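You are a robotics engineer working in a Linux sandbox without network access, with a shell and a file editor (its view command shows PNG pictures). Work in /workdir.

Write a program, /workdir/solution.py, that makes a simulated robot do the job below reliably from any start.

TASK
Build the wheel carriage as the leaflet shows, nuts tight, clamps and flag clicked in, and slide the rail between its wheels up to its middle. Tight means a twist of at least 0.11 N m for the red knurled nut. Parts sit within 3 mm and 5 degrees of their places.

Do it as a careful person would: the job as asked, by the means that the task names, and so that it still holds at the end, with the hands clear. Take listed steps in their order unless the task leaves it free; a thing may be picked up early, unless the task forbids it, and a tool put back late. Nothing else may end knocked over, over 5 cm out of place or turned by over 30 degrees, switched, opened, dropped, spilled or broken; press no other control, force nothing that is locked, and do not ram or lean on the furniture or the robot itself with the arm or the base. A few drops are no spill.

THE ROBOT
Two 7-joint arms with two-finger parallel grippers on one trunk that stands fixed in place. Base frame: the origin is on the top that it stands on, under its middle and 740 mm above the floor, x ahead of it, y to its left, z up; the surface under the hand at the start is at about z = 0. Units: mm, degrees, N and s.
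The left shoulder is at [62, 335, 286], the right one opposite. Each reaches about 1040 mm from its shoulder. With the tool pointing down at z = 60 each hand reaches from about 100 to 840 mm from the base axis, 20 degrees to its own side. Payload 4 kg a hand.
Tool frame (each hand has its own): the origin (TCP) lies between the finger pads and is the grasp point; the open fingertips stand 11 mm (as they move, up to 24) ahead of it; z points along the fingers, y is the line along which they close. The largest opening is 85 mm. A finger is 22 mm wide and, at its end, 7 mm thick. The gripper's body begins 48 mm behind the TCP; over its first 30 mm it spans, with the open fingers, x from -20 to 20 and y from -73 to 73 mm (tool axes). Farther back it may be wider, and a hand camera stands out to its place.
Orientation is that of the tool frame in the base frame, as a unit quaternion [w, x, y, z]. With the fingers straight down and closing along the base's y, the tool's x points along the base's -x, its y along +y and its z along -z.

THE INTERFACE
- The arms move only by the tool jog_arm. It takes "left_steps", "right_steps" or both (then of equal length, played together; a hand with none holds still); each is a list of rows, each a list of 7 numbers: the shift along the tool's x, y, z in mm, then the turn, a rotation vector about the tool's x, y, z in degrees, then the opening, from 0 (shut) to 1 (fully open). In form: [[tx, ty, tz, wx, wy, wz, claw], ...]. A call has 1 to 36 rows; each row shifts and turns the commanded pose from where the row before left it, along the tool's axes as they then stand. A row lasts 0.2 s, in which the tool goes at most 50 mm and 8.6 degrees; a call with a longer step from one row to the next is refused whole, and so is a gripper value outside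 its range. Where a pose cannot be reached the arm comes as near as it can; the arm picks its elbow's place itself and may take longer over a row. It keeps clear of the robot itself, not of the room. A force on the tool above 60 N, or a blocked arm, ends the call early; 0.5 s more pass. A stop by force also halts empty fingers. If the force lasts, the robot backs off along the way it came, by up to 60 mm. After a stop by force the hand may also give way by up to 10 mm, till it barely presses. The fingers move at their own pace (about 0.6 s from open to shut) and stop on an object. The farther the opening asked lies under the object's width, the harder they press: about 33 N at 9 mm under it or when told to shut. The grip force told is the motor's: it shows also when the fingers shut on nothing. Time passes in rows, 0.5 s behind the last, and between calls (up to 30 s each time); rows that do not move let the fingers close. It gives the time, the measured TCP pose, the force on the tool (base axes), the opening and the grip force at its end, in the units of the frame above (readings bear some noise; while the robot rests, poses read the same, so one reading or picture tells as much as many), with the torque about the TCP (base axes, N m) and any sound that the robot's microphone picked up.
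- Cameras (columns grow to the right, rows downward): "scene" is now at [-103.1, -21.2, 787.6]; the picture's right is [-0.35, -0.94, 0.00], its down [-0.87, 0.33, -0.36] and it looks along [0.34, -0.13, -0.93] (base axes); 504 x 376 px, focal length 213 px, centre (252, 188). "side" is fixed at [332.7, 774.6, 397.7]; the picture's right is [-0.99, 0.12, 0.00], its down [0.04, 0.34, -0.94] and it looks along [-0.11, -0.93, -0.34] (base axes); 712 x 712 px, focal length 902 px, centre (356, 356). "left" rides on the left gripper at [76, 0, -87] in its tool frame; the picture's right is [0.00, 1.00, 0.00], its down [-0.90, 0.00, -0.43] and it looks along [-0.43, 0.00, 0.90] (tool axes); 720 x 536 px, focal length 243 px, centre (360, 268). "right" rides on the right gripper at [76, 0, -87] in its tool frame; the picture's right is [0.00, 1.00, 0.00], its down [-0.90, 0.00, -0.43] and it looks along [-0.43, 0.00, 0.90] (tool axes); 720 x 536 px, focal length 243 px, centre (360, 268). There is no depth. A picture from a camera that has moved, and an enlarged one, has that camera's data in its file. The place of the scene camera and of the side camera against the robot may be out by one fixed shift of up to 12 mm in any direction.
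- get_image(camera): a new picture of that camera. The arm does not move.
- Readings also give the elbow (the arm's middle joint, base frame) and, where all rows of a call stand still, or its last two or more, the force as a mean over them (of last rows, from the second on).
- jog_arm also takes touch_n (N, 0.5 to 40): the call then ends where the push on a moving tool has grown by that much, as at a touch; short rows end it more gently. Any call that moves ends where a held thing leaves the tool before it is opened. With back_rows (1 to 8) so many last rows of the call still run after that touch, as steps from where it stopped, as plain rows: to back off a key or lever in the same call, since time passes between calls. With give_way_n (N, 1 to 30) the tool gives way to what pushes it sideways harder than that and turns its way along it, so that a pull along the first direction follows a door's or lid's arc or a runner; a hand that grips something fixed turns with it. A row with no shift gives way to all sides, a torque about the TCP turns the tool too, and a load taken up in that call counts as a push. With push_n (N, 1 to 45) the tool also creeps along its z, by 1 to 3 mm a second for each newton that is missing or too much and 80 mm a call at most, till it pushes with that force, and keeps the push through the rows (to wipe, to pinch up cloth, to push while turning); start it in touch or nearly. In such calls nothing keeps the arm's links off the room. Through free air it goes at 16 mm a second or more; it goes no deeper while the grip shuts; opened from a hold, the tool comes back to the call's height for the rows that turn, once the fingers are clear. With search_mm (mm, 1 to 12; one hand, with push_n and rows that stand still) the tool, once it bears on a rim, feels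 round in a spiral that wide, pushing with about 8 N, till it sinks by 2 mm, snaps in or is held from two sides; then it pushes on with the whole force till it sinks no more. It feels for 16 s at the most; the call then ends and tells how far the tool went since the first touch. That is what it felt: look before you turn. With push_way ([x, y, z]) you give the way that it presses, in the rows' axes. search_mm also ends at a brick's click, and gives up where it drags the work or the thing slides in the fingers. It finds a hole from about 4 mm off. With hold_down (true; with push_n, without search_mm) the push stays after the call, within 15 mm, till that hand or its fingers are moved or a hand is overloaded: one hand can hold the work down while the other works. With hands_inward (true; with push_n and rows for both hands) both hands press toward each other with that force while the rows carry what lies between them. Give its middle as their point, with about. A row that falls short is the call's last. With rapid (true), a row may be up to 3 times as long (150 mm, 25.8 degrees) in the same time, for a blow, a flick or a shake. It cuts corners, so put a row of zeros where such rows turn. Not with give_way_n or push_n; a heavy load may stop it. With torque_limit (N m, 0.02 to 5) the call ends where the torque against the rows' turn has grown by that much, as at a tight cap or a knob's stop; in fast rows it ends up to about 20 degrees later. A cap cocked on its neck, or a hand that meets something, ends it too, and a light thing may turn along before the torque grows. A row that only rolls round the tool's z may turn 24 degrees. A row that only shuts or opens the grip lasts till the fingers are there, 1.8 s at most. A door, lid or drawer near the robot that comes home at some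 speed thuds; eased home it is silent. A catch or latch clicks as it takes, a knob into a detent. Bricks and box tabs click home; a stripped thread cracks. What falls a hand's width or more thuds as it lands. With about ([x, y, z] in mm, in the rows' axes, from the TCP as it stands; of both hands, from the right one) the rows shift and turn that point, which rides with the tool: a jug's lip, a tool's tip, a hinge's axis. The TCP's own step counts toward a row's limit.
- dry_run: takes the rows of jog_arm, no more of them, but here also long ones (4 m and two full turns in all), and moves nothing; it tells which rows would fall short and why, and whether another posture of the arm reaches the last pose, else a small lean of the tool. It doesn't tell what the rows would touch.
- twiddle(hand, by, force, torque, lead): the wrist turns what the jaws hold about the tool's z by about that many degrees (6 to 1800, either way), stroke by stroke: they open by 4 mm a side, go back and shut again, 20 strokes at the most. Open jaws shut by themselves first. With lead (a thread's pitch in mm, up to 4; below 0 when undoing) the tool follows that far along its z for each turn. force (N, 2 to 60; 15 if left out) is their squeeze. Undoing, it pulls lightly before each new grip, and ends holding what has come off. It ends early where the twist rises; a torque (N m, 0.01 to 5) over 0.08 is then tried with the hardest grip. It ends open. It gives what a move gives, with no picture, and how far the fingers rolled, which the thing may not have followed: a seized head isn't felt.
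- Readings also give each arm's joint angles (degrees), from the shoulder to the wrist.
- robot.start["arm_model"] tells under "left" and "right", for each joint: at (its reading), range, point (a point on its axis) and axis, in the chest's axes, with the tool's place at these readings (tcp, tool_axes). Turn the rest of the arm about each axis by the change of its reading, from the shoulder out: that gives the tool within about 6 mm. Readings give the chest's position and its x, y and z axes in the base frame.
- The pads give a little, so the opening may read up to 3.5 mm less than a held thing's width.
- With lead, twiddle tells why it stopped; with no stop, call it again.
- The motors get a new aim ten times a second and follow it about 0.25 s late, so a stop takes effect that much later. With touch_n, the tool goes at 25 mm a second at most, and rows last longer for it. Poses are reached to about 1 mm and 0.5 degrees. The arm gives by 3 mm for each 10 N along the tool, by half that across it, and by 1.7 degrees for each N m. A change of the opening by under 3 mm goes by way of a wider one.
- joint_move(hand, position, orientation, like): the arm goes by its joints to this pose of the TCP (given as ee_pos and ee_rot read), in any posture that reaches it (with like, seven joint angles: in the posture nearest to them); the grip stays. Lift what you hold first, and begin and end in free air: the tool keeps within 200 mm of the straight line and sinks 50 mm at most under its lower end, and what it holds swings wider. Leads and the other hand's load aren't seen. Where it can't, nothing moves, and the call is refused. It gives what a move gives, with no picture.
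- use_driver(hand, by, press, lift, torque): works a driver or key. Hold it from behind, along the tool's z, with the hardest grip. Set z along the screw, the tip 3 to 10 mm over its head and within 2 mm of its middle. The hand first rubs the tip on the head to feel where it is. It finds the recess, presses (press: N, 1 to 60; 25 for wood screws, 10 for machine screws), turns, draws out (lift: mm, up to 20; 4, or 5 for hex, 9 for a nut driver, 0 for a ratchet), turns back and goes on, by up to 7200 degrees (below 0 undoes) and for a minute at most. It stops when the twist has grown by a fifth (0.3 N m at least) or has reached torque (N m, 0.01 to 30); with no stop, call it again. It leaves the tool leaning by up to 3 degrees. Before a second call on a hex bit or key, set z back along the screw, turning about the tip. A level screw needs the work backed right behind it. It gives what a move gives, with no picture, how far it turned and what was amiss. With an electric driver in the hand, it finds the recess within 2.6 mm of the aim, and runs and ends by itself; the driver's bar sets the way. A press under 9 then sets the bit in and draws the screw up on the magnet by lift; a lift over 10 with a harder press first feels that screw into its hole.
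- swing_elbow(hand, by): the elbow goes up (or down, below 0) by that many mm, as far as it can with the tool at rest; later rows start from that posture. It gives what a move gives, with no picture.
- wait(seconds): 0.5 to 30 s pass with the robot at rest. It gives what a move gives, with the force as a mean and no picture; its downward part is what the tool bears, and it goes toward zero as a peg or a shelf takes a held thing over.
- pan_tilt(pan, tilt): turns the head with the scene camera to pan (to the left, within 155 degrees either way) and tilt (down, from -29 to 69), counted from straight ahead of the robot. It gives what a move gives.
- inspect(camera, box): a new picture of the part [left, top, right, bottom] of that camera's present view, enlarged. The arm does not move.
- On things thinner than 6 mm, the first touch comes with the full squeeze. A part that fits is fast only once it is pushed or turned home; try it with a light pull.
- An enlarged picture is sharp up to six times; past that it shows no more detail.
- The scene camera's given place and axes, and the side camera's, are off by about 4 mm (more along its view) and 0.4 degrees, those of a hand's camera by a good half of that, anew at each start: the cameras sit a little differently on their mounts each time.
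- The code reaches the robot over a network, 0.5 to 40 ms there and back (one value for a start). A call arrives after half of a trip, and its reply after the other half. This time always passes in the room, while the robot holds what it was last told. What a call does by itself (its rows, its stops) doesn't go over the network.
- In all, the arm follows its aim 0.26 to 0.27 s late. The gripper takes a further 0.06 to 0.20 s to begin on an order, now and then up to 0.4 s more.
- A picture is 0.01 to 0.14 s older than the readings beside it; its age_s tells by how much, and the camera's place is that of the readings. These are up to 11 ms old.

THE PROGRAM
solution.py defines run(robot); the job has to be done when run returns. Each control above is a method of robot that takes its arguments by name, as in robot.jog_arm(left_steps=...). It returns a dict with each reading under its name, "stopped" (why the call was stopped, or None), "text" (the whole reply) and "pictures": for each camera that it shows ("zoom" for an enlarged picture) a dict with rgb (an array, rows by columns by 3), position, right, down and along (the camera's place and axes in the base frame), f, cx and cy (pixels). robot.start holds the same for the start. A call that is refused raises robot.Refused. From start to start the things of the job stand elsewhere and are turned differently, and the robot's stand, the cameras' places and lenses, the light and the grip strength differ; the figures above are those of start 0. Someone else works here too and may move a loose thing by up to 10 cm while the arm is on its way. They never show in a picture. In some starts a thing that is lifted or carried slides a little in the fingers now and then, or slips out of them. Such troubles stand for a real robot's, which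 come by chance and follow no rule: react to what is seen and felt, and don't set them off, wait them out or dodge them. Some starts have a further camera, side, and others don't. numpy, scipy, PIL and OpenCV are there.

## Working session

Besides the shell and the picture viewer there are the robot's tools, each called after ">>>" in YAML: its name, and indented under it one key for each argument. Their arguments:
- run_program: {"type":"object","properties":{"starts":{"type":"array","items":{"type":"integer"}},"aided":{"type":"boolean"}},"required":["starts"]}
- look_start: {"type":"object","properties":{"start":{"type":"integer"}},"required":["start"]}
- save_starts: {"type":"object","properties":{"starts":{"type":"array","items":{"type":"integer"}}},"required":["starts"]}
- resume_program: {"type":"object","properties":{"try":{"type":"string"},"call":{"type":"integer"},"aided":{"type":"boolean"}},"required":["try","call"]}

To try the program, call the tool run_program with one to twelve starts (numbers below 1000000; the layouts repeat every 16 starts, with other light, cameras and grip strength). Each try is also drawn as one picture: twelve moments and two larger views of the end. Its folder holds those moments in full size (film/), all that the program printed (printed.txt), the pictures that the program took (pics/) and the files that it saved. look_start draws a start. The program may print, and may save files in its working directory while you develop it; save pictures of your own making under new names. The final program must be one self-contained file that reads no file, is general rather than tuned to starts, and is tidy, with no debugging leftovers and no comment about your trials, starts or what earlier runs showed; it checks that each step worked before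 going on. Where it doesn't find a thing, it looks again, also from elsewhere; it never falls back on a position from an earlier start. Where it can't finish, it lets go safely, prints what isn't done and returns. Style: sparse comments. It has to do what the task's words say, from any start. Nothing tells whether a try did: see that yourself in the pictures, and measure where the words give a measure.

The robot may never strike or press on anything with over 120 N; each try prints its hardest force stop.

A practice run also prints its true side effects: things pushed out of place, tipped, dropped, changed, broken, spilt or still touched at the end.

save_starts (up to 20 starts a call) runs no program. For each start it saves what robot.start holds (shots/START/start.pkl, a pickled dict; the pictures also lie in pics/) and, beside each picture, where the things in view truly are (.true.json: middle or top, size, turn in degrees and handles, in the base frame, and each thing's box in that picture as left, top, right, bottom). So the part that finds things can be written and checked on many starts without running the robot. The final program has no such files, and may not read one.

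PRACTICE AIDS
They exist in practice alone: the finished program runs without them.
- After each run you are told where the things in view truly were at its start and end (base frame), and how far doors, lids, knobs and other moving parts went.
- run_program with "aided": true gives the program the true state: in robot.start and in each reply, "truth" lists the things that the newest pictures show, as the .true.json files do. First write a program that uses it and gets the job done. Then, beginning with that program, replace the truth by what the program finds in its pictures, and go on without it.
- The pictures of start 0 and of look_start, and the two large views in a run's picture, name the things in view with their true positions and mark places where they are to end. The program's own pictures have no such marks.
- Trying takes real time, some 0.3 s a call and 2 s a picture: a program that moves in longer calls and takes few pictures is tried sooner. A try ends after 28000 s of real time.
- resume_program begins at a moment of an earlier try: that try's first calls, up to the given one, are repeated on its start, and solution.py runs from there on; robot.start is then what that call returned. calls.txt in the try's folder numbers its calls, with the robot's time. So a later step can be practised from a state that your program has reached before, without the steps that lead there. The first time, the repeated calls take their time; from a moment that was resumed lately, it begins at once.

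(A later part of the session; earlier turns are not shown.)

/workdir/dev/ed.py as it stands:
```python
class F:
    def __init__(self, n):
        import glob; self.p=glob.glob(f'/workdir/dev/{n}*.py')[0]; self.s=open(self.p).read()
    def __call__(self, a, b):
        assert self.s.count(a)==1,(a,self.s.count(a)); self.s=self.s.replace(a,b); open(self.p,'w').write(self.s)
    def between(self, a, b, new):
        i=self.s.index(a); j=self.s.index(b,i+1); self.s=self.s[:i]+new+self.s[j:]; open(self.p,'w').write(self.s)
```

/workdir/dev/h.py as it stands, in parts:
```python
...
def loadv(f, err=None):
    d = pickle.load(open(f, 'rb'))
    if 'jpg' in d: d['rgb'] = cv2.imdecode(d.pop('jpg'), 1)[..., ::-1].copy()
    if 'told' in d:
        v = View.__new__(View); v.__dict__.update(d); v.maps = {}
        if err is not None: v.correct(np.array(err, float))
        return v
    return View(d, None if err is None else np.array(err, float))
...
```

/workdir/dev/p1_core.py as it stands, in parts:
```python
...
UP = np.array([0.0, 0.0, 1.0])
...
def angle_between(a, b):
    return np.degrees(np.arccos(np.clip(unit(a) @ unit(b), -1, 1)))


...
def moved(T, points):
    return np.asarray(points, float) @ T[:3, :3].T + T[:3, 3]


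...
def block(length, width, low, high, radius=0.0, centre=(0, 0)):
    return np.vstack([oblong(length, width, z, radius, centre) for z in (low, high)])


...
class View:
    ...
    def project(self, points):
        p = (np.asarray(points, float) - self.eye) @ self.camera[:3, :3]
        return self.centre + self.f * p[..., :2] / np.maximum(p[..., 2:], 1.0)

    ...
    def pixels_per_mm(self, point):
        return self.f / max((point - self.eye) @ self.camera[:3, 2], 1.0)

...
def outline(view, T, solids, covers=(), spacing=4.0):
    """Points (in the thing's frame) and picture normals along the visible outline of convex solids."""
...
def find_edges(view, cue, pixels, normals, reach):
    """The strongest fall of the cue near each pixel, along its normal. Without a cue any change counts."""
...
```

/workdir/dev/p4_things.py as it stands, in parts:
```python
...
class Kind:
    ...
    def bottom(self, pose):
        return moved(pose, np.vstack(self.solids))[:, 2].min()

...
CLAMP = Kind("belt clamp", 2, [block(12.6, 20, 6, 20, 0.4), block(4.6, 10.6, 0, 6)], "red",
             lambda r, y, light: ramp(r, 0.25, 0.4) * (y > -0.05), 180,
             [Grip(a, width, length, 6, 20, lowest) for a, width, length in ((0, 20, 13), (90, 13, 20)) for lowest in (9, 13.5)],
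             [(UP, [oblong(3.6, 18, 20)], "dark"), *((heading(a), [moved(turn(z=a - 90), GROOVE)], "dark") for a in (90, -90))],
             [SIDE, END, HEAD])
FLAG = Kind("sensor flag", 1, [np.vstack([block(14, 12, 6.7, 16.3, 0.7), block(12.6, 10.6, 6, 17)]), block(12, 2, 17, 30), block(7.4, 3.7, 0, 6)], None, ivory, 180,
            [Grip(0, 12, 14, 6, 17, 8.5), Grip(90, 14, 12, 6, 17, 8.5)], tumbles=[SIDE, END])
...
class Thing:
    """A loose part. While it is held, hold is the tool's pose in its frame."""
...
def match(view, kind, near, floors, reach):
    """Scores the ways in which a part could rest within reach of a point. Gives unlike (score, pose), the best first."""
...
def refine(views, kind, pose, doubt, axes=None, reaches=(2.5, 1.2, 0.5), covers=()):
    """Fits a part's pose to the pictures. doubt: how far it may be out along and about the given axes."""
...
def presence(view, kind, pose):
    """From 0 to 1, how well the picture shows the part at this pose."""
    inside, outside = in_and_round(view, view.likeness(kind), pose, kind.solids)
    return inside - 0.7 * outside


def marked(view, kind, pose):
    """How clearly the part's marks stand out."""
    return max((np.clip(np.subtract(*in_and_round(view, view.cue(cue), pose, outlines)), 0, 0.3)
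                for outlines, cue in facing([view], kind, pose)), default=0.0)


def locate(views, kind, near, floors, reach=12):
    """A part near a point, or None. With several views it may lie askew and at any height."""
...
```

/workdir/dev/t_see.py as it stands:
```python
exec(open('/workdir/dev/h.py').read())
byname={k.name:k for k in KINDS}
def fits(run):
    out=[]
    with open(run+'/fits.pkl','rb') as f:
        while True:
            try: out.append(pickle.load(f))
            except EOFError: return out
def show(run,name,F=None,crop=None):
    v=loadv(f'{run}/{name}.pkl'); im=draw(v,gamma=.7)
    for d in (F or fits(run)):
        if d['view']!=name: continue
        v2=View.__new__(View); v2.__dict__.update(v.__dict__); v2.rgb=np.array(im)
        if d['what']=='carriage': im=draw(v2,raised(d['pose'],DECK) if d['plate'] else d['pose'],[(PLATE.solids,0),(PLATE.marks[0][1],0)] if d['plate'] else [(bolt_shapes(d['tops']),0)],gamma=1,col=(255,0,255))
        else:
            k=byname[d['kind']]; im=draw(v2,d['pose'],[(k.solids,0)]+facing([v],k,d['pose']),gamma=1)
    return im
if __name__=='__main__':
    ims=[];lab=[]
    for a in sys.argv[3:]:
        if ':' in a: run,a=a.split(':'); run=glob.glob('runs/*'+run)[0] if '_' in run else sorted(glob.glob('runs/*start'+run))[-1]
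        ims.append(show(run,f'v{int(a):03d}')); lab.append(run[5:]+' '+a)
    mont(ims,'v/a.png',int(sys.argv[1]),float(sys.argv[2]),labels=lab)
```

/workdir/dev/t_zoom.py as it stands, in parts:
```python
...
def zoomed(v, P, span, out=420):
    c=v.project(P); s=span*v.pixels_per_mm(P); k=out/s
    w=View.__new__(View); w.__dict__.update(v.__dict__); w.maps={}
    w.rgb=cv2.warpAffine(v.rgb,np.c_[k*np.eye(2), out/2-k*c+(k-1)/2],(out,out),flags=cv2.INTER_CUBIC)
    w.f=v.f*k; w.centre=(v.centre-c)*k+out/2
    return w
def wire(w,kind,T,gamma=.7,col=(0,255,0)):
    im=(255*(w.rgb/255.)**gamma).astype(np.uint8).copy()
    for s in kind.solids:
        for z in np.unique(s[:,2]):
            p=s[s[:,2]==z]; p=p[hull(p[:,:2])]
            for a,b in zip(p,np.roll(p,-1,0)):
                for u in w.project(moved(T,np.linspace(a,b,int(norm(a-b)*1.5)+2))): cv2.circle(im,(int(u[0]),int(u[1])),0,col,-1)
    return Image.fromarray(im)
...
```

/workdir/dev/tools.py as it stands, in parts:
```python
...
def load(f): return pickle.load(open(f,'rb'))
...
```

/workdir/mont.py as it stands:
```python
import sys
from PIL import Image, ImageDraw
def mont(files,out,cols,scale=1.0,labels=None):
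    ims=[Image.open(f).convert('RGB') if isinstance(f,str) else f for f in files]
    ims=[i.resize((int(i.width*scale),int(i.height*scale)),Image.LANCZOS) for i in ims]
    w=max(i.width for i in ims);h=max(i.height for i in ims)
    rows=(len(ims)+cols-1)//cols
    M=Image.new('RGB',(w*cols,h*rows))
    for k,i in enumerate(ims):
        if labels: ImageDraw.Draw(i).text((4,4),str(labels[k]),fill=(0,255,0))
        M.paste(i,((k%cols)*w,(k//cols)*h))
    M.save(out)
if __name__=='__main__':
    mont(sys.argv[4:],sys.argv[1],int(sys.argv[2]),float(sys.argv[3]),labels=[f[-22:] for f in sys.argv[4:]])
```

```bash
cd /workdir; cat dev/h.py; cat dev/t_loc.py; grep -v " go " runs/022_start43/log.txt | tail -40; python3 dev/t_zoom.py 4 60 022_start43:11 12 13 14
```

```text
"""dev helpers: exec the parts, load views, draw."""
import glob, pickle, sys, os
import numpy as np
os.chdir('/workdir')
for _f in sorted(glob.glob('dev/p[0-9]_*.py')): exec(compile(open(_f).read(), _f, 'exec'), globals())
sys.path.insert(0, '/workdir')
from mont import mont
from PIL import Image, ImageDraw
np.set_printoptions(precision=2, suppress=True, linewidth=200)
def loadv(f, err=None):
    d = pickle.load(open(f, 'rb'))
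    if 'jpg' in d: d['rgb'] = cv2.imdecode(d.pop('jpg'), 1)[..., ::-1].copy()
    if 'told' in d:
        v = View.__new__(View); v.__dict__.update(d); v.maps = {}
        if err is not None: v.correct(np.array(err, float))
        return v
    return View(d, None if err is None else np.array(err, float))
def draw(view, T=None, shape=(), covers=(), gamma=0.7, pts=None, col=(0,255,0)):
    im = (255*(view.rgb/255.)**gamma).astype(np.uint8).copy()
    for solids, cue in shape:
        p, n = outline(view, T, solids, covers)
        if len(p):
            for u in view.project(moved(T, p)): cv2.circle(im, (int(u[0]), int(u[1])), 0, col, -1)
    if pts is not None:
        for u in view.project(np.array(pts, float).reshape(-1,3)): cv2.circle(im, (int(u[0]), int(u[1])), 2, (255,0,255), -1)
    return Image.fromarray(im)
def tri(obs):
    A=np.zeros((3,3));b=np.zeros(3)
    for v,uv in obs:
        d=unit(v.camera[:3,:3]@np.r_[(np.array(uv)-v.centre)/v.f,1]);M=np.eye(3)-np.outer(d,d);A+=M;b+=M@v.eye
    return np.linalg.solve(A,b)
E0=[0.65,1.81,0.77,-0.11,-0.06,0.17]
exec(open('/workdir/dev/t_spot.py').read().replace("if __name__=='__main__'","if False"))
ims=[];lab=[];res={}
for run in RUNS:
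    W,floors=world(run); L=named(run,'hover')
    for i,m in enumerate(L):
        line=m.string
        if 'hover2' in line: continue
        name=re.search(r'hover (.*) v\d',line)[1]; c=np.array(eval(re.search(r'v\d+ (\[.*\])',line)[1])); kind=byname[name]
        views=[loadv(f'{run}/{m[1]}.pkl')]
        if i+1<len(L) and 'hover2' in L[i+1].string: views.append(loadv(f'{run}/{L[i+1][1]}.pkl'))
        t0=time.time(); th=locate(views,kind,c+[3,-4,0],floors(kind,c)); t=min(W['seen'],key=lambda t:norm(t['centre']-c))
        if th is None: print(run,name,'NONE'); continue
        pose=th.pose; dy=wrap(bearing(pose[:2,0])-t['yaw'],kind.period) if kind.period and t['tilt']<20 else 0
        res.setdefault(name,[]).append(f"{th.score:.2f}/{norm((th.middle-c)[:2]):.1f}/{th.middle[2]-c[2]:.0f}/y{dy:.0f}/t{th.tilt-t['tilt']:.0f}/{time.time()-t0:.1f}s")
        if len(views)>1 or th.score<.9:
            v=views[0]; p=v.project(th.middle).astype(int); h=int(min(norm(kind.size)*v.pixels_per_mm(th.middle)*.7,260))
            ims.append(draw(v,pose,[(kind.solids,0)]+facing([v],kind,pose),gamma=.8).crop((p[0]-h,p[1]-h,p[0]+h,p[1]+h)).resize((200,200))); lab.append(run[-3:]+f' {th.score:.2f}')
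for k,x in res.items(): print(k,' '.join(x))
mont(ims,'v/a.png',7,1,labels=lab)
[607 1273s] lower to 55.0 f6: +-1.7 side [-0.6 -0.3] F [-0.1  2.7  1. ] 
[608 1274s] lower to 55.0 f6: +-1.9 side [ 0.3 -0.8] F [ 0.3  0.  -0.1] 
[609 1274s] HOVER [1.8 1.6 8.4] r [-0.2 -0.  -0.1] F [ 0.3 -0.1  0.1] w 12.1
[610 1276s] lower to 50.0 f3: +2.5 side [-1.3  0.9] F [0.1 0.3 1.1] STOP
[610 1276s] TOUCH [0.6 0.2 6.5] r [-0.2 -0.  -0.1] F [0.1 0.3 1.1] w 12.1
[611 1280s] jog_arm the left tool went since the first touch: [0.8, 2.1, -5.0] | heard: snap | stopped in row 3 (left hand): it sank and bears again, or is held from two sides; the commanded pose is now the measured one
[611 1280s] SEARCH [-1.   1.7  1.2] r [-0.  -0.3 -0.1] F [-1.1  0.5  1.3] w 12.1
[612 1281s] AFTER [-0.9  1.7  1.2] r [-0.  -0.3 -0.1] F [ 0.6  0.9 -0.5] w 12.1
[615 1284s] ===== _click belt clamp (29, -14)
[621 1290s] examine v008 True clamp [ 334.  -228.4   15.7] tilt 0 yaw 84 sc 2.62
[624 1295s] best left price 1.8 [ 334.  -228.4   43.4] yaw -96 swing 0 open 34 of 4
[628 1302s] picked v009 belt clamp w 19.9 19.9 hold [-0. -0. 27.] r [ 0. -0. -0.]
[631 1304s] best left price 0.2 [231.1 -21.   83. ] yaw -90 swing 0 open None of 2
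[633 1305s] hold v010 moved [-0.   0.1 -0. ] 0.0deg w 19.9 shares [0.51] pres 0.91
[633 1305s] carriage v010 [-0.3  0.3] 0.1deg [0.85]
[634 1308s] lower to 55.0 f6: +-0.0 side [-0.3 -0.9] F [-0.8 -0.4  0.1] 
[635 1309s] lower to 55.0 f6: +0.1 side [ 0.2 -0.9] F [ 0.3 -0.1 -0.2] 
[636 1310s] HOVER [-0.4  0.3  9.1] r [ 0.1 -0.2 -0. ] F [-0.3  0.2 -0.5] w 19.9
[637 1312s] lower to 50.0 f3: +0.7 side [-0.6 -0.1] F [0.8 0.  0.6] 
[637 1312s] TOUCH [-1.4  0.4  4.7] r [ 0.1 -0.2 -0. ] F [0.8 0.  0.6] w 19.9
[638 1313s] jog_arm the left tool went since the first touch: [-0.3, -0.3, -0.7] | heard: snap | stopped in row 3 (left hand): it sank and bears again, or is held from two sides; the commanded pose is now the measured one
[638 1313s] SEARCH [-1.1  0.2 -0.5] r [0.  0.4 0.1] F [-0.1  0.5  1.5] w 19.9
[639 1315s] AFTER [-1.   0.2 -0.5] r [0.  0.4 0.1] F [1.  0.1 0.4] w 19.9
[642 1317s] ===== _click belt clamp (-29, -14)
[648 1324s] examine v013 True clamp [ 284.5 -255.1    3.9] tilt 0 yaw 21 sc 2.11
[651 1328s] best left price 1.7 [ 284.5 -255.1   31.5] yaw -159 swing 0 open 34 of 2
[655 1334s] picked v014 belt clamp w 20.6 20.6 hold [-0.4  0.  27.3] r [-0.  -0.2 -0. ]
[658 1338s] best left price 0.3 [231.3  36.9  83.3] yaw -90 swing 0 open None of 2
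[660 1339s] hold v015 moved [ 0.  -0.2 -0. ] 0.0deg w 19.9 shares [0.49] pres 0.83
[660 1339s] carriage v015 [0.4 0.2] 0.2deg [0.87]
[661 1342s] lower to 55.0 f6: +-0.5 side [0.7 0.1] F [0.  0.2 0.1] 
[662 1343s] lower to 55.0 f6: +0.5 side [ 0.7 -0.1] F [ 0.  -0.5 -0.2] 
[663 1343s] HOVER [0.  0.6 9.3] r [ 0.1 -0.1 -0.2] F [-0.5 -0.1  0.8] w 19.9
[664 1345s] lower to 50.0 f3: +0.5 side [ 0.4 -0.5] F [ 0.4  0.3 -0.6] 
[664 1345s] TOUCH [0.5 0.4 4.5] r [ 0.1 -0.1 -0.2] F [ 0.4  0.3 -0.6] w 19.9
[665 1362s] jog_arm the left tool went since the first touch: [-0.2, -0.5, 0.0]
[665 1362s] SEARCH [ 1.3  0.5 -0.5] r [ 0.2 -0.3 -0.9] F [-1.   0.4  6.9] w 19.9
[668 1365s] hold v016 moved [-0. -0.  0.] 0.0deg w 19.9 shares [0.53] pres 0.83
[668 1365s] carriage v016 [-0.3 -0.4] -0.0deg [0.88]
[668 1365s] TROUBLE no snap
```

View /workdir/v/a.png

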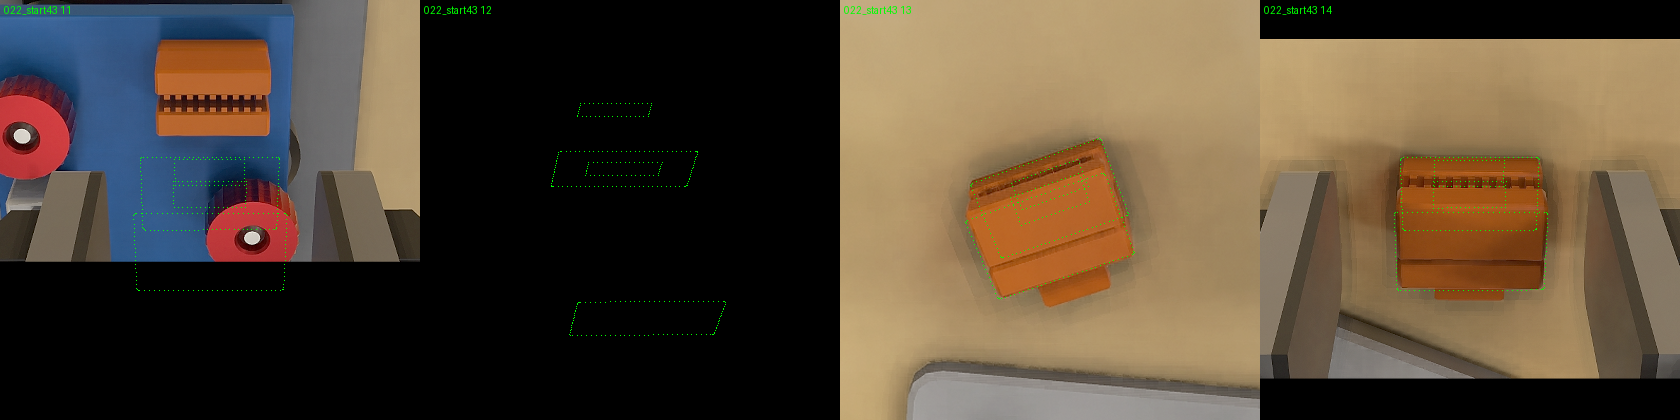

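```bash
cd /workdir; cat > dev/t_l2.py <<'E'
exec(open('/workdir/dev/t_zoom.py').read().split("if __name__=='__main__':\n    ims")[0])
run=glob.glob('runs/*'+sys.argv[1])[0]
views=[loadv(f'{run}/v{int(n):03d}.pkl') for n in sys.argv[2].split(',')]
d=[d for d in fits(run) if d['view']>=f"v{int(sys.argv[2].split(',')[-1]):03d}" and d['what']=='examine'][0]
kind=byname[d['kind']]; near=moved(d['pose'],kind.middle); near[2]=8
floors=eval(sys.argv[3])
ims=[];lab=[]
for v in views:
    for sc,start in match(v,kind,near,floors,12):
        spins = kind.period or abs(start[2, 2]) < 0.5
        share,pose=refine(views,kind,start,[3,3,4,3,3,10*bool(spins)],reaches=(3+kind.radius/30,2,1,.5))
        print(f"{sc:.2f} tilt {angle_between(pose[:3,2],UP):.0f} bottom {kind.bottom(pose):.1f} share {share:.2f}",[f"{presence(w,kind,pose):.2f}+{marked(w,kind,pose):.2f}" for w in views])
        for w in views: ims.append(wire(zoomed(w,near,50,250),kind,pose)); lab.append(f'{sc:.2f} {share:.2f}')
mont(ims,'v/a.png',6,1,labels=lab)
t=locate(views,kind,near,floors); print(t.middle,t.tilt,t.score)
E
python3 dev/t_l2.py 022_start43 12,13 "[0]"
```

```text
0.88 tilt 90 bottom -0.2 share 0.58 ['0.95+0.00', '0.94+0.00']
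0.86 tilt 5 bottom -6.0 share 0.60 ['0.84+0.06', '0.85+0.05']
0.78 tilt 176 bottom -0.7 share 0.80 ['0.83+0.00', '0.88+0.00']
0.78 tilt 176 bottom -0.7 share 0.80 ['0.83+0.00', '0.88+0.00']
0.77 tilt 3 bottom -3.7 share 0.18 ['0.69+0.00', '0.58+0.01']
0.77 tilt 87 bottom -2.9 share 0.21 ['0.77+0.00', '0.71+0.00']
0.77 tilt 87 bottom -0.1 share 0.46 ['0.77+0.00', '0.78+0.00']
0.75 tilt 93 bottom 1.5 share 0.38 ['0.76+0.05', '0.60+0.06']
0.88 tilt 4 bottom -6.1 share 0.63 ['0.83+0.08', '0.88+0.04']
0.88 tilt 90 bottom -0.2 share 0.58 ['0.95+0.00', '0.94+0.00']
0.82 tilt 176 bottom -0.7 share 0.80 ['0.83+0.00', '0.88+0.00']
0.82 tilt 176 bottom -0.7 share 0.80 ['0.83+0.00', '0.88+0.00']
0.79 tilt 1 bottom -1.2 share 0.16 ['0.52+0.02', '0.71+0.00']
0.78 tilt 88 bottom -0.7 share 0.24 ['0.73+0.00', '0.79+0.00']
0.76 tilt 89 bottom -4.6 share 0.42 ['0.70+0.05', '0.70+0.04']
0.76 tilt 90 bottom -1.2 share 0.28 ['0.55+0.07', '0.73+0.02']
[ 284.47 -255.14    3.88] 0.0 1.1091303236382697
```

View /workdir/v/a.png

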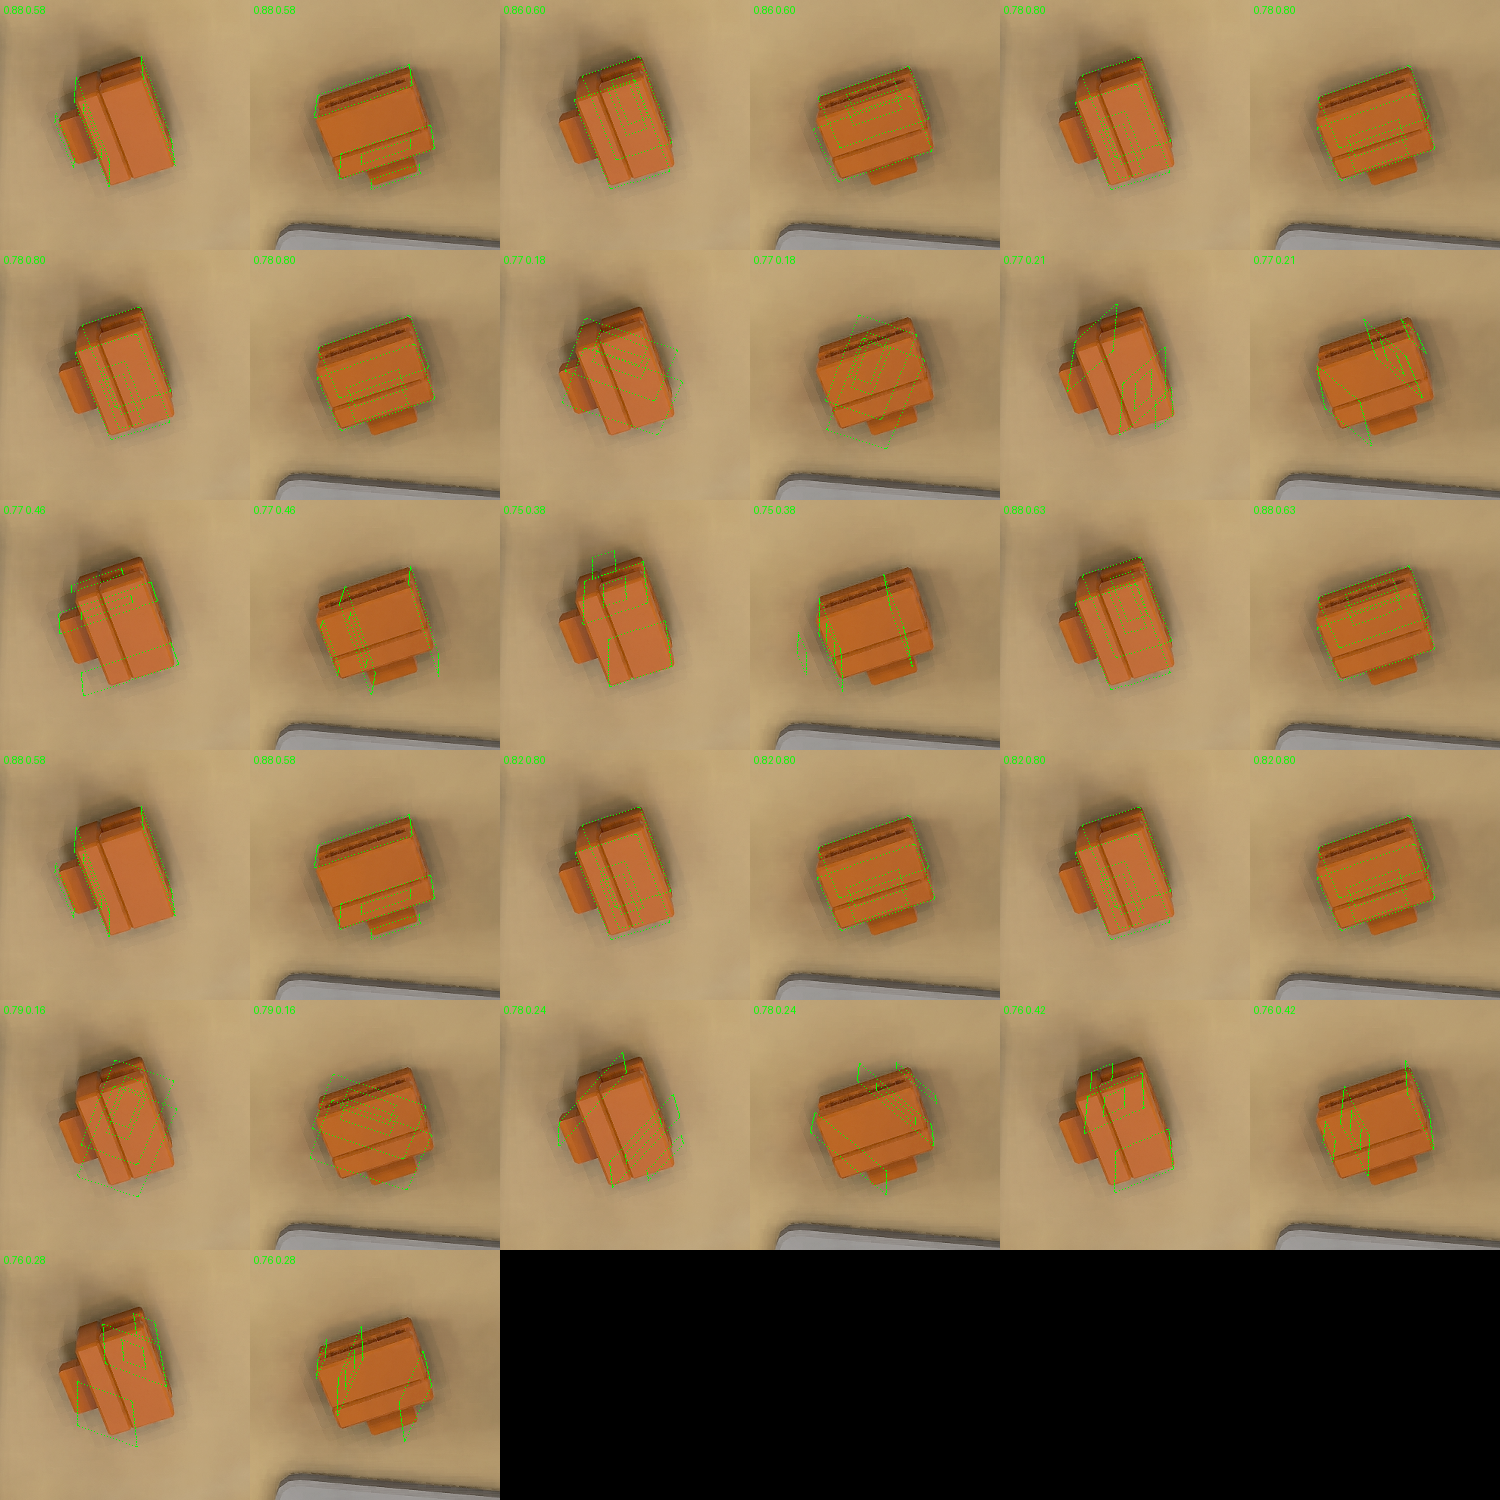

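```bash
cd /workdir; python3 - <<'E'
import json,glob
for f in sorted(glob.glob('shots/11/**/*.true.json',recursive=True))[:1]+sorted(glob.glob('shots/0/**/*scene*.true.json',recursive=True))[:1]:
    d=json.load(open(f)); d=d['things'] if isinstance(d,dict) else d
    for t in d:
        if t['name'] in('belt clamp','sensor flag'): print(f,t)
E
cat > /tmp/z.py <<'E'
exec(open('/workdir/dev/t_zoom.py').read().split("if __name__=='__main__':\n    ims")[0])
run='runs/022_start43'
ims=[]
views=[loadv(f'{run}/v{n:03d}.pkl') for n in (12,13,14)]
near=np.array([285,-255,7.])
sc,start=match(views[0],CLAMP,near,[0],12)[0]
share,pose=refine(views,CLAMP,start,[3,3,4,3,3,10],reaches=(3,2,1,.5)); print(share,pose)
for v in views: ims.append(wire(zoomed(v,moved(pose,CLAMP.middle),36,600),CLAMP,pose))
mont(ims,'v/a.png',3,1)
E
python3 /tmp/z.py
```

```text
shots/11/pics/000_left.true.json {'name': 'belt clamp', 'centre': [334.0, -227.0, 16.0], 'size': [13.0, 20.0, 20.0], 'yaw': -96.0, 'tilt': 0, 'foot_top_z': [6.0, 26.0], 'box': [48, 111, 78, 133]}
shots/11/pics/000_left.true.json {'name': 'belt clamp', 'centre': [287.0, -253.0, 7.0], 'size': [13.0, 20.0, 20.0], 'yaw': 77.0, 'tilt': 90, 'foot_top_z': [0.0, 13.0], 'box': [12, 62, 47, 88]}
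shots/0/pics/000_scene.true.json {'name': 'belt clamp', 'centre': [254.0, -256.0, 16.0], 'size': [13.0, 20.0, 20.0], 'yaw': -87.0, 'tilt': 0, 'foot_top_z': [6.0, 26.0]}
shots/0/pics/000_scene.true.json {'name': 'belt clamp', 'centre': [256.0, -291.0, 16.0], 'size': [13.0, 20.0, 20.0], 'yaw': -87.0, 'tilt': 0, 'foot_top_z': [6.0, 26.0]}
0.5288270377733598 [[  -0.      0.33   -0.94  296.78]
 [  -0.01   -0.94   -0.33 -250.81]
 [  -1.      0.01    0.01    6.12]
 [   0.      0.      0.      1.  ]]
```

View /workdir/v/a.png

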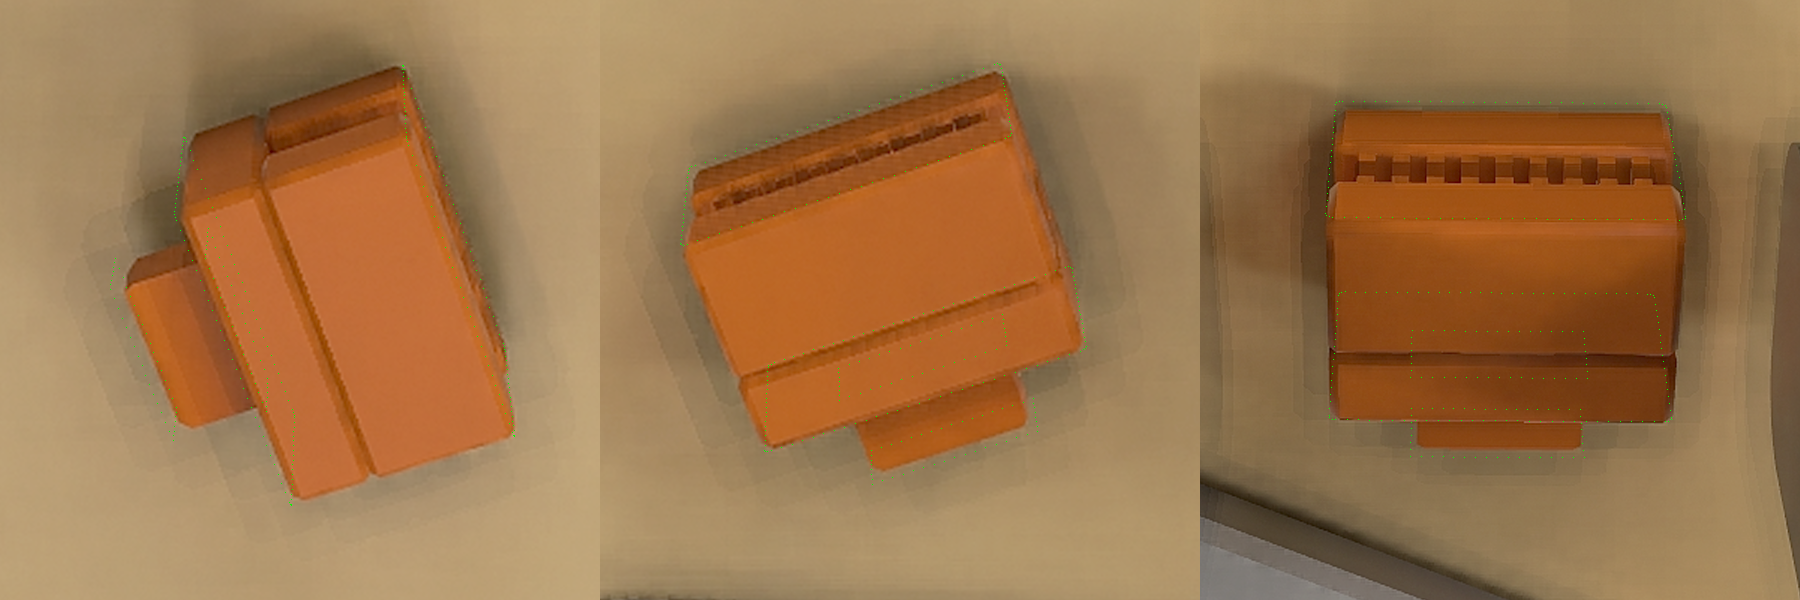

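```bash
cd /workdir; cat > /tmp/z.py <<'E'
exec(open('/workdir/dev/t_zoom.py').read().split("if __name__=='__main__':\n    ims")[0])
def brick(length, width, low, high, edge):
    return np.vstack([block(length, width, low + edge, high - edge, edge), block(length - 2 * edge, width - 2 * edge, low, high)])
run='runs/022_start43'
views=[loadv(f'{run}/v{n:03d}.pkl') for n in (12,13,14)]
near=np.array([285,-255,7.])
sc,start=match(views[0],CLAMP,near,[0],12)[0]
def ev(p):
    CLAMP.solids=[brick(p[0],p[1],6,p[2],p[3]),brick(p[4],p[5],p[6],7,p[7])]
    share,pose=refine(views,CLAMP,start,[3,3,4,3,3,10],reaches=(2,1,.5))
    e=[]
    for v in views:
        pts,n=outline(v,pose,CLAMP.solids); px=v.project(moved(pose,pts)); s=v.pixels_per_mm(near)
        f,_=find_edges(v,'red',px,n,0.7*s); e+=list(np.sum((f-px)*n,1)/s)
    return np.mean(np.minimum(np.abs(e),.5)),share,pose,np.mean(e)
p=np.array([13,20,20,.6,4.6,10,0,.5]); best=ev(p); print(best[:2])
for step in (.3,.15):
  for _ in range(2):
    for i in range(8):
        for s in (step,-step):
            q=p.copy(); q[i]+=s; r=ev(q)
            if r[0]<best[0]: p,best=q,r; break
  print(p,best[0],best[1],best[3],CLAMP.bottom(best[2]))
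E
python3 /tmp/z.py
```

```text
(np.float64(0.14708139053345812), np.float64(0.8650306748466258))
[13.  20.  19.7  0.6  4.  10.   0.3  0.2] 0.09701822495970677 0.9405737704918032 -0.028501566134835052 0.021703460775417405
[13.   19.85 19.7   0.6   4.15  9.85  0.45  0.05] 0.08989516916780592 0.9524793388429752 -0.000483433742412308 0.11654018342045447
```

```bash
cd /workdir
python3 - <<'E'
exec(open('dev/ed.py').read())
f=F('p1')
f('''def lathe(''','''def brick(length, width, low, high, chamfer):
    return np.vstack([block(length, width, low + chamfer, high - chamfer, chamfer), block(length - 2 * chamfer, width - 2 * chamfer, low, high)])


def lathe(''')
f=F('p4')
f('[block(12.6, 20, 6, 20, 0.4), block(4.6, 10.6, 0, 6)]','[brick(13, 20, 6, 19.8, 0.6), brick(4.2, 10, 0, 7, 0.4)]')
E
grep -h "flag" runs/020*/log.txt runs/02[12]*/log.txt | grep -E "examine|picked" ; grep -E "examine.*flag|picked.*flag" runs/020*/log.txt | cut -c1-60; grep -h "hover.*flag" runs/01[78]*/log.txt | cut -c1-100
```

```text
[433 1083s] examine v072 True flag [ 438.4 -186.4    7. ] tilt 90 yaw 130 sc 2.12
[440 1094s] picked v073 sensor flag w 12.1 12.1 hold [ 4.6 -0.  23.1] r [ -0.  -45.1  -0. ]
[487 1156s] examine v076 True flag [ 469.2 -186.    14.5] tilt 0 yaw 90 sc 2.37
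[494 1166s] picked v077 sensor flag w 12.0 12.0 hold [-0.5  0.  17.6] r [-0.  -0.1  0. ]
[424 1134s] examine v070 True flag [ 525.1 -391.4   18.9] tilt 0 yaw 50 sc 2.26
[433 1147s] picked v071 sensor flag w 12.0 12.0 hold [ 0.2  0.  18. ] r [ 0.  -0.1 -0. ]
[469 1118s] examine v069 True flag [ 368.6 -249.2   20.7] tilt 0 yaw 83 sc 2.29
[476 1130s] picked v070 sensor flag w 12.6 12.6 hold [ 0.3  0.  17.7] r [-0.   0.2 -0. ]
[539 1241s] examine v075 True flag [351.1   5.3  14.5] tilt 0 yaw 90 sc 2.32
[546 1252s] picked v076 sensor flag w 12.3 12.3 hold [-1.2 -0.  16.1] r [ 0.   0.1 -0. ]
[469 1118s] examine v002 True flag [ 368.  -249.2   21.4] tilt 0 yaw 84 sc 2.40
[476 1130s] picked v003 sensor flag w 11.9 11.9 hold [-0.9  0.  17.5] r [-0.   0.1 -0. ]
[627 1314s] examine v008 False flag [352.3   7.4  15.1] tilt 1 yaw -90 sc 2.40
[636 1323s] examine v011 False flag [353.4  25.7  15. ] tilt 0 yaw 0 sc 1.85
[660 1344s] examine v019 False flag [375.7 -11.1  15. ] tilt 0 yaw 91 sc 0.58
[813 1524s] examine v040 False flag [337.2  -2.3  15. ] tilt 0 yaw 0 sc 1.83
[826 1542s] examine v043 False flag [344.5 -12.   15. ] tilt 0 yaw 0 sc 1.89
[840 1557s] examine v047 False flag [375.1 -10.5  15. ] tilt 0 yaw 80 sc 0.60
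[959 1700s] examine v069 False flag [352.  -12.6  15. ] tilt 0 yaw 0 sc 1.89
[965 1706s] examine v071 False flag [357.    8.2  15. ] tilt 0 yaw 91 sc 0.95
[980 1720s] examine v076 False flag [375.2  23.9  15. ] tilt 0 yaw 91 sc 0.59
[469 1118s] examine v002 True flag [ 368.  -249.    21.6] tilt 0 yaw 83 sc 2.35
[476 1130s] picked v003 sensor flag w 12.4 12.4 hold [-0.4  0.  17.1] r [-0.   0.2 -0. ]
runs/020_start33/log.txt:[433 1083s] examine v072 True flag 
runs/020_start33/log.txt:[440 1094s] picked v073 sensor flag
runs/020_start33/log.txt:[487 1156s] examine v076 True flag 
runs/020_start33/log.txt:[494 1166s] picked v077 sensor flag
runs/020_start41/log.txt:[424 1134s] examine v070 True flag 
runs/020_start41/log.txt:[433 1147s] picked v071 sensor flag
runs/020_start43/log.txt:[469 1118s] examine v069 True flag 
runs/020_start43/log.txt:[476 1130s] picked v070 sensor flag
runs/020_start43/log.txt:[539 1241s] examine v075 True flag 
runs/020_start43/log.txt:[546 1252s] picked v076 sensor flag
```

```bash
cd /workdir; cat > /tmp/z.py <<'E'
exec(open('/workdir/dev/t_zoom.py').read().split("if __name__=='__main__':\n    ims")[0])
sets=[('020_start33',(71,72,73)),('020_start33',(75,76,77)),('020_start43',(68,69,70)),('020_start41',(69,70,71)),('020_start43',(74,75,76))]
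D=[]
for r,ns in sets:
    run='runs/'+r; d=[d for d in fits(run) if d['view']==f'v{ns[1]:03d}' and d['what']=='examine'][0]
    D.append(([loadv(f'{run}/v{n:03d}.pkl') for n in ns],d['pose']))
ims=[]
for views,start in D:
    share,pose=refine(views,FLAG,start,[3,3,4,3,3,10],reaches=(2,1,.5)); print(share,moved(pose,FLAG.middle),angle_between(pose[:3,2],UP))
    for v in views: ims.append(wire(zoomed(v,moved(pose,FLAG.middle),42,420),FLAG,pose,gamma=1.3,col=(255,0,0)))
mont(ims[:12],'v/a.png',4,1)
E
python3 /tmp/z.py
```

```text
0.8228699551569507 [ 438.26 -186.43    7.39] 90.08609021391837
0.9128329297820823 [ 469.02 -185.96   15.02] 0.5943303241497634
0.72 [ 367.82 -249.19   21.78] 0.9727752686423048
0.863961813842482 [ 525.08 -391.38   19.35] 0.5910324246997746
0.9016393442622951 [350.99   5.34  14.75] 1.6061748077636493
```

View /workdir/v/a.png

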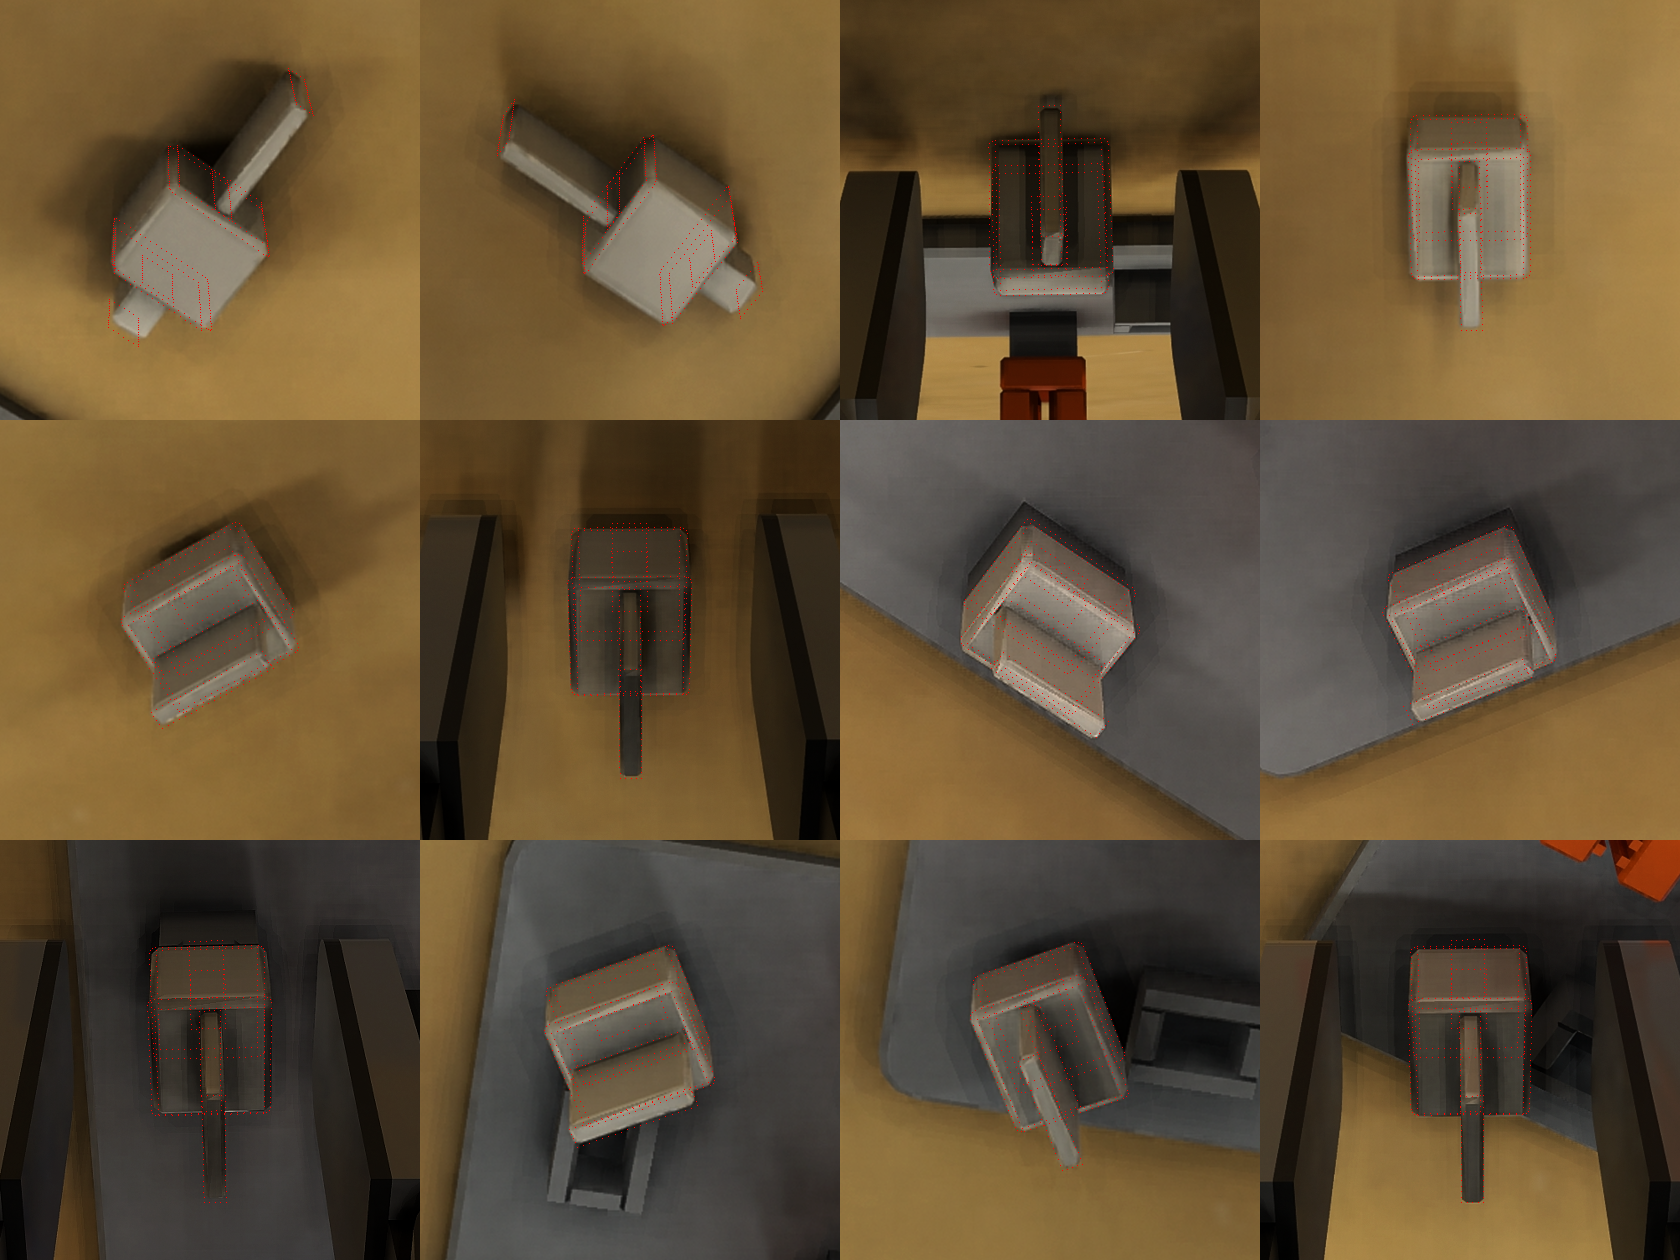

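```bash
cd /workdir; cat > /tmp/z.py <<'E'
exec(open('/workdir/dev/t_zoom.py').read().split("if __name__=='__main__':\n    ims")[0])
sets=[('020_start33',(71,72,73)),('020_start33',(75,76,77)),('020_start41',(69,70,71)),('020_start43',(74,75,76))]
D=[]
for r,ns in sets:
    run='runs/'+r; d=[d for d in fits(run) if d['view']==f'v{ns[1]:03d}' and d['what']=='examine'][0]
    views=[loadv(f'{run}/v{n:03d}.pkl') for n in ns]
    D.append((views,refine(views,FLAG,d['pose'],[3,3,4,3,3,10],reaches=(2,1,.5))[1]))
def ev(p):
    FLAG.solids=[brick(p[0],p[1],6,p[2],p[3]),brick(p[4],p[5],16,p[6],p[7]),brick(p[8],p[9],p[10],7,.3)]
    e=[];S=[];Z=[]
    for views,start in D:
        share,pose=refine(views,FLAG,start,[3,3,4,3,3,10],reaches=(.8,.5)); S.append(share); Z.append(moved(pose,[0,0,15])[2])
        for v in views:
            pts,n=outline(v,pose,FLAG.solids); px=v.project(moved(pose,pts)); s=v.pixels_per_mm(pose[:3,3])
            f,_=find_edges(v,None,px,n,0.7*s); e+=list(np.sum((f-px)*n,1)/s)
    return np.mean(np.minimum(np.abs(e),.5)),np.round(S,2),np.round(Z,1)
p=np.array([14,12,17,.7,12,2,30,.3,7,3.3,0]); best=ev(p); print(best)
for step in (.25,.12):
  for _ in range(1):
    for i in range(11):
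        for s in (step,-step):
            q=p.copy(); q[i]+=s; r=ev(q)
            if r[0]<best[0]: p,best=q,r; break
  print(p,best)
E
time python3 /tmp/z.py
```

```text
(np.float64(0.12226558926582418), array([0.84, 0.96, 0.91, 0.93]), array([ 7.4, 15. , 19.4, 14.9]))
[14.   12.   16.75  0.7  11.75  2.   29.75  0.55  6.75  3.55  0.25] (np.float64(0.10850205032147148), array([0.92, 0.98, 0.92, 0.96]), array([ 7.4, 15.3, 19.6, 15.2]))
[14.   11.88 16.75  0.7  11.87  2.   29.75  0.55  6.63  3.67  0.37] (np.float64(0.10263727077935736), array([0.93, 0.99, 0.95, 0.97]), array([ 7.4, 15.3, 19.7, 15.2]))
real	0m9.443s
user	0m9.537s
sys	0m0.100s
```

```bash
cd /workdir; python3 - <<'E'
exec(open('dev/ed.py').read())
f=F('p4')
f('[np.vstack([block(14, 12, 6.7, 16.3, 0.7), block(12.6, 10.6, 6, 17)]), block(12, 2, 17, 30), block(7.4, 3.7, 0, 6)], None, ivory, 180,','[brick(14, 12, 6, 16.8, 0.7), brick(11.9, 2, 16, 29.8, 0.5), brick(6.7, 3.5, 0, 7, 0.4)], None, ivory, 180,')
f('''        return Thing(kind, pose, score + 0.5 * share + 0.05 * pose[2, 2])''','''        sunk = np.clip(min(floors) - 1.5 - kind.bottom(pose), 0, 3)
        return Thing(kind, pose, score + 0.5 * share + 0.05 * pose[2, 2] - 0.05 * sunk)''')
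E
python3 dev/t_l2.py 022_start43 12,13 "[0]"; python3 dev/t_loc.py 2>&1 | grep -E "clamp|flag|NONE"
```

```text
0.90 tilt 89 bottom -0.4 share 0.87 ['0.97+0.00', '0.96+0.00']
0.87 tilt 4 bottom -6.2 share 0.65 ['0.86+0.07', '0.88+0.04']
0.81 tilt 176 bottom -0.9 share 0.90 ['0.86+0.00', '0.88+0.00']
0.81 tilt 176 bottom -0.9 share 0.90 ['0.86+0.00', '0.88+0.00']
0.78 tilt 4 bottom -3.5 share 0.18 ['0.68+0.00', '0.59+0.02']
0.75 tilt 85 bottom -1.9 share 0.26 ['0.75+0.03', '0.68+0.00']
0.75 tilt 88 bottom -0.1 share 0.45 ['0.75+0.00', '0.74+0.00']
0.74 tilt 96 bottom -0.7 share 0.38 ['0.80+0.00', '0.67+0.00']
0.90 tilt 89 bottom -0.4 share 0.88 ['0.97+0.00', '0.96+0.00']
0.89 tilt 4 bottom -6.4 share 0.67 ['0.86+0.07', '0.88+0.04']
0.82 tilt 176 bottom -0.9 share 0.90 ['0.86+0.00', '0.88+0.00']
0.82 tilt 176 bottom -0.9 share 0.90 ['0.86+0.00', '0.88+0.00']
0.79 tilt 2 bottom -1.2 share 0.16 ['0.53+0.02', '0.71+0.00']
0.79 tilt 89 bottom -1.2 share 0.27 ['0.72+0.00', '0.79+0.00']
0.77 tilt 89 bottom -4.5 share 0.39 ['0.69+0.06', '0.69+0.04']
0.74 tilt 92 bottom -1.1 share 0.26 ['0.54+0.07', '0.72+0.00']
[ 287.23 -254.21    6.25] 89.99999999999972 1.3968509572667012
belt clamp 1.57/0.4/-1/y0/t0/0.3s 1.59/0.5/-1/y0/t0/0.3s 1.34/0.7/0/y0/t0/1.3s 1.65/0.9/-1/y-0/t0/0.3s 1.61/0.7/1/y0/t0/1.3s 1.60/0.4/-1/y0/t0/0.3s 1.62/0.1/0/y0/t0/1.1s 1.57/0.7/-1/y1/t0/0.3s 1.67/1.1/-1/y0/t0/0.3s 1.65/1.1/-1/y-0/t0/0.3s 1.68/1.0/-1/y-1/t0/0.3s 1.66/0.7/-1/y-1/t0/0.3s 1.62/1.2/-1/y-0/t0/0.3s 1.60/1.4/-1/y-0/t0/0.3s 1.64/1.3/2/y-0/t-1/0.8s 1.61/0.8/-1/y-0/t0/0.3s
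```

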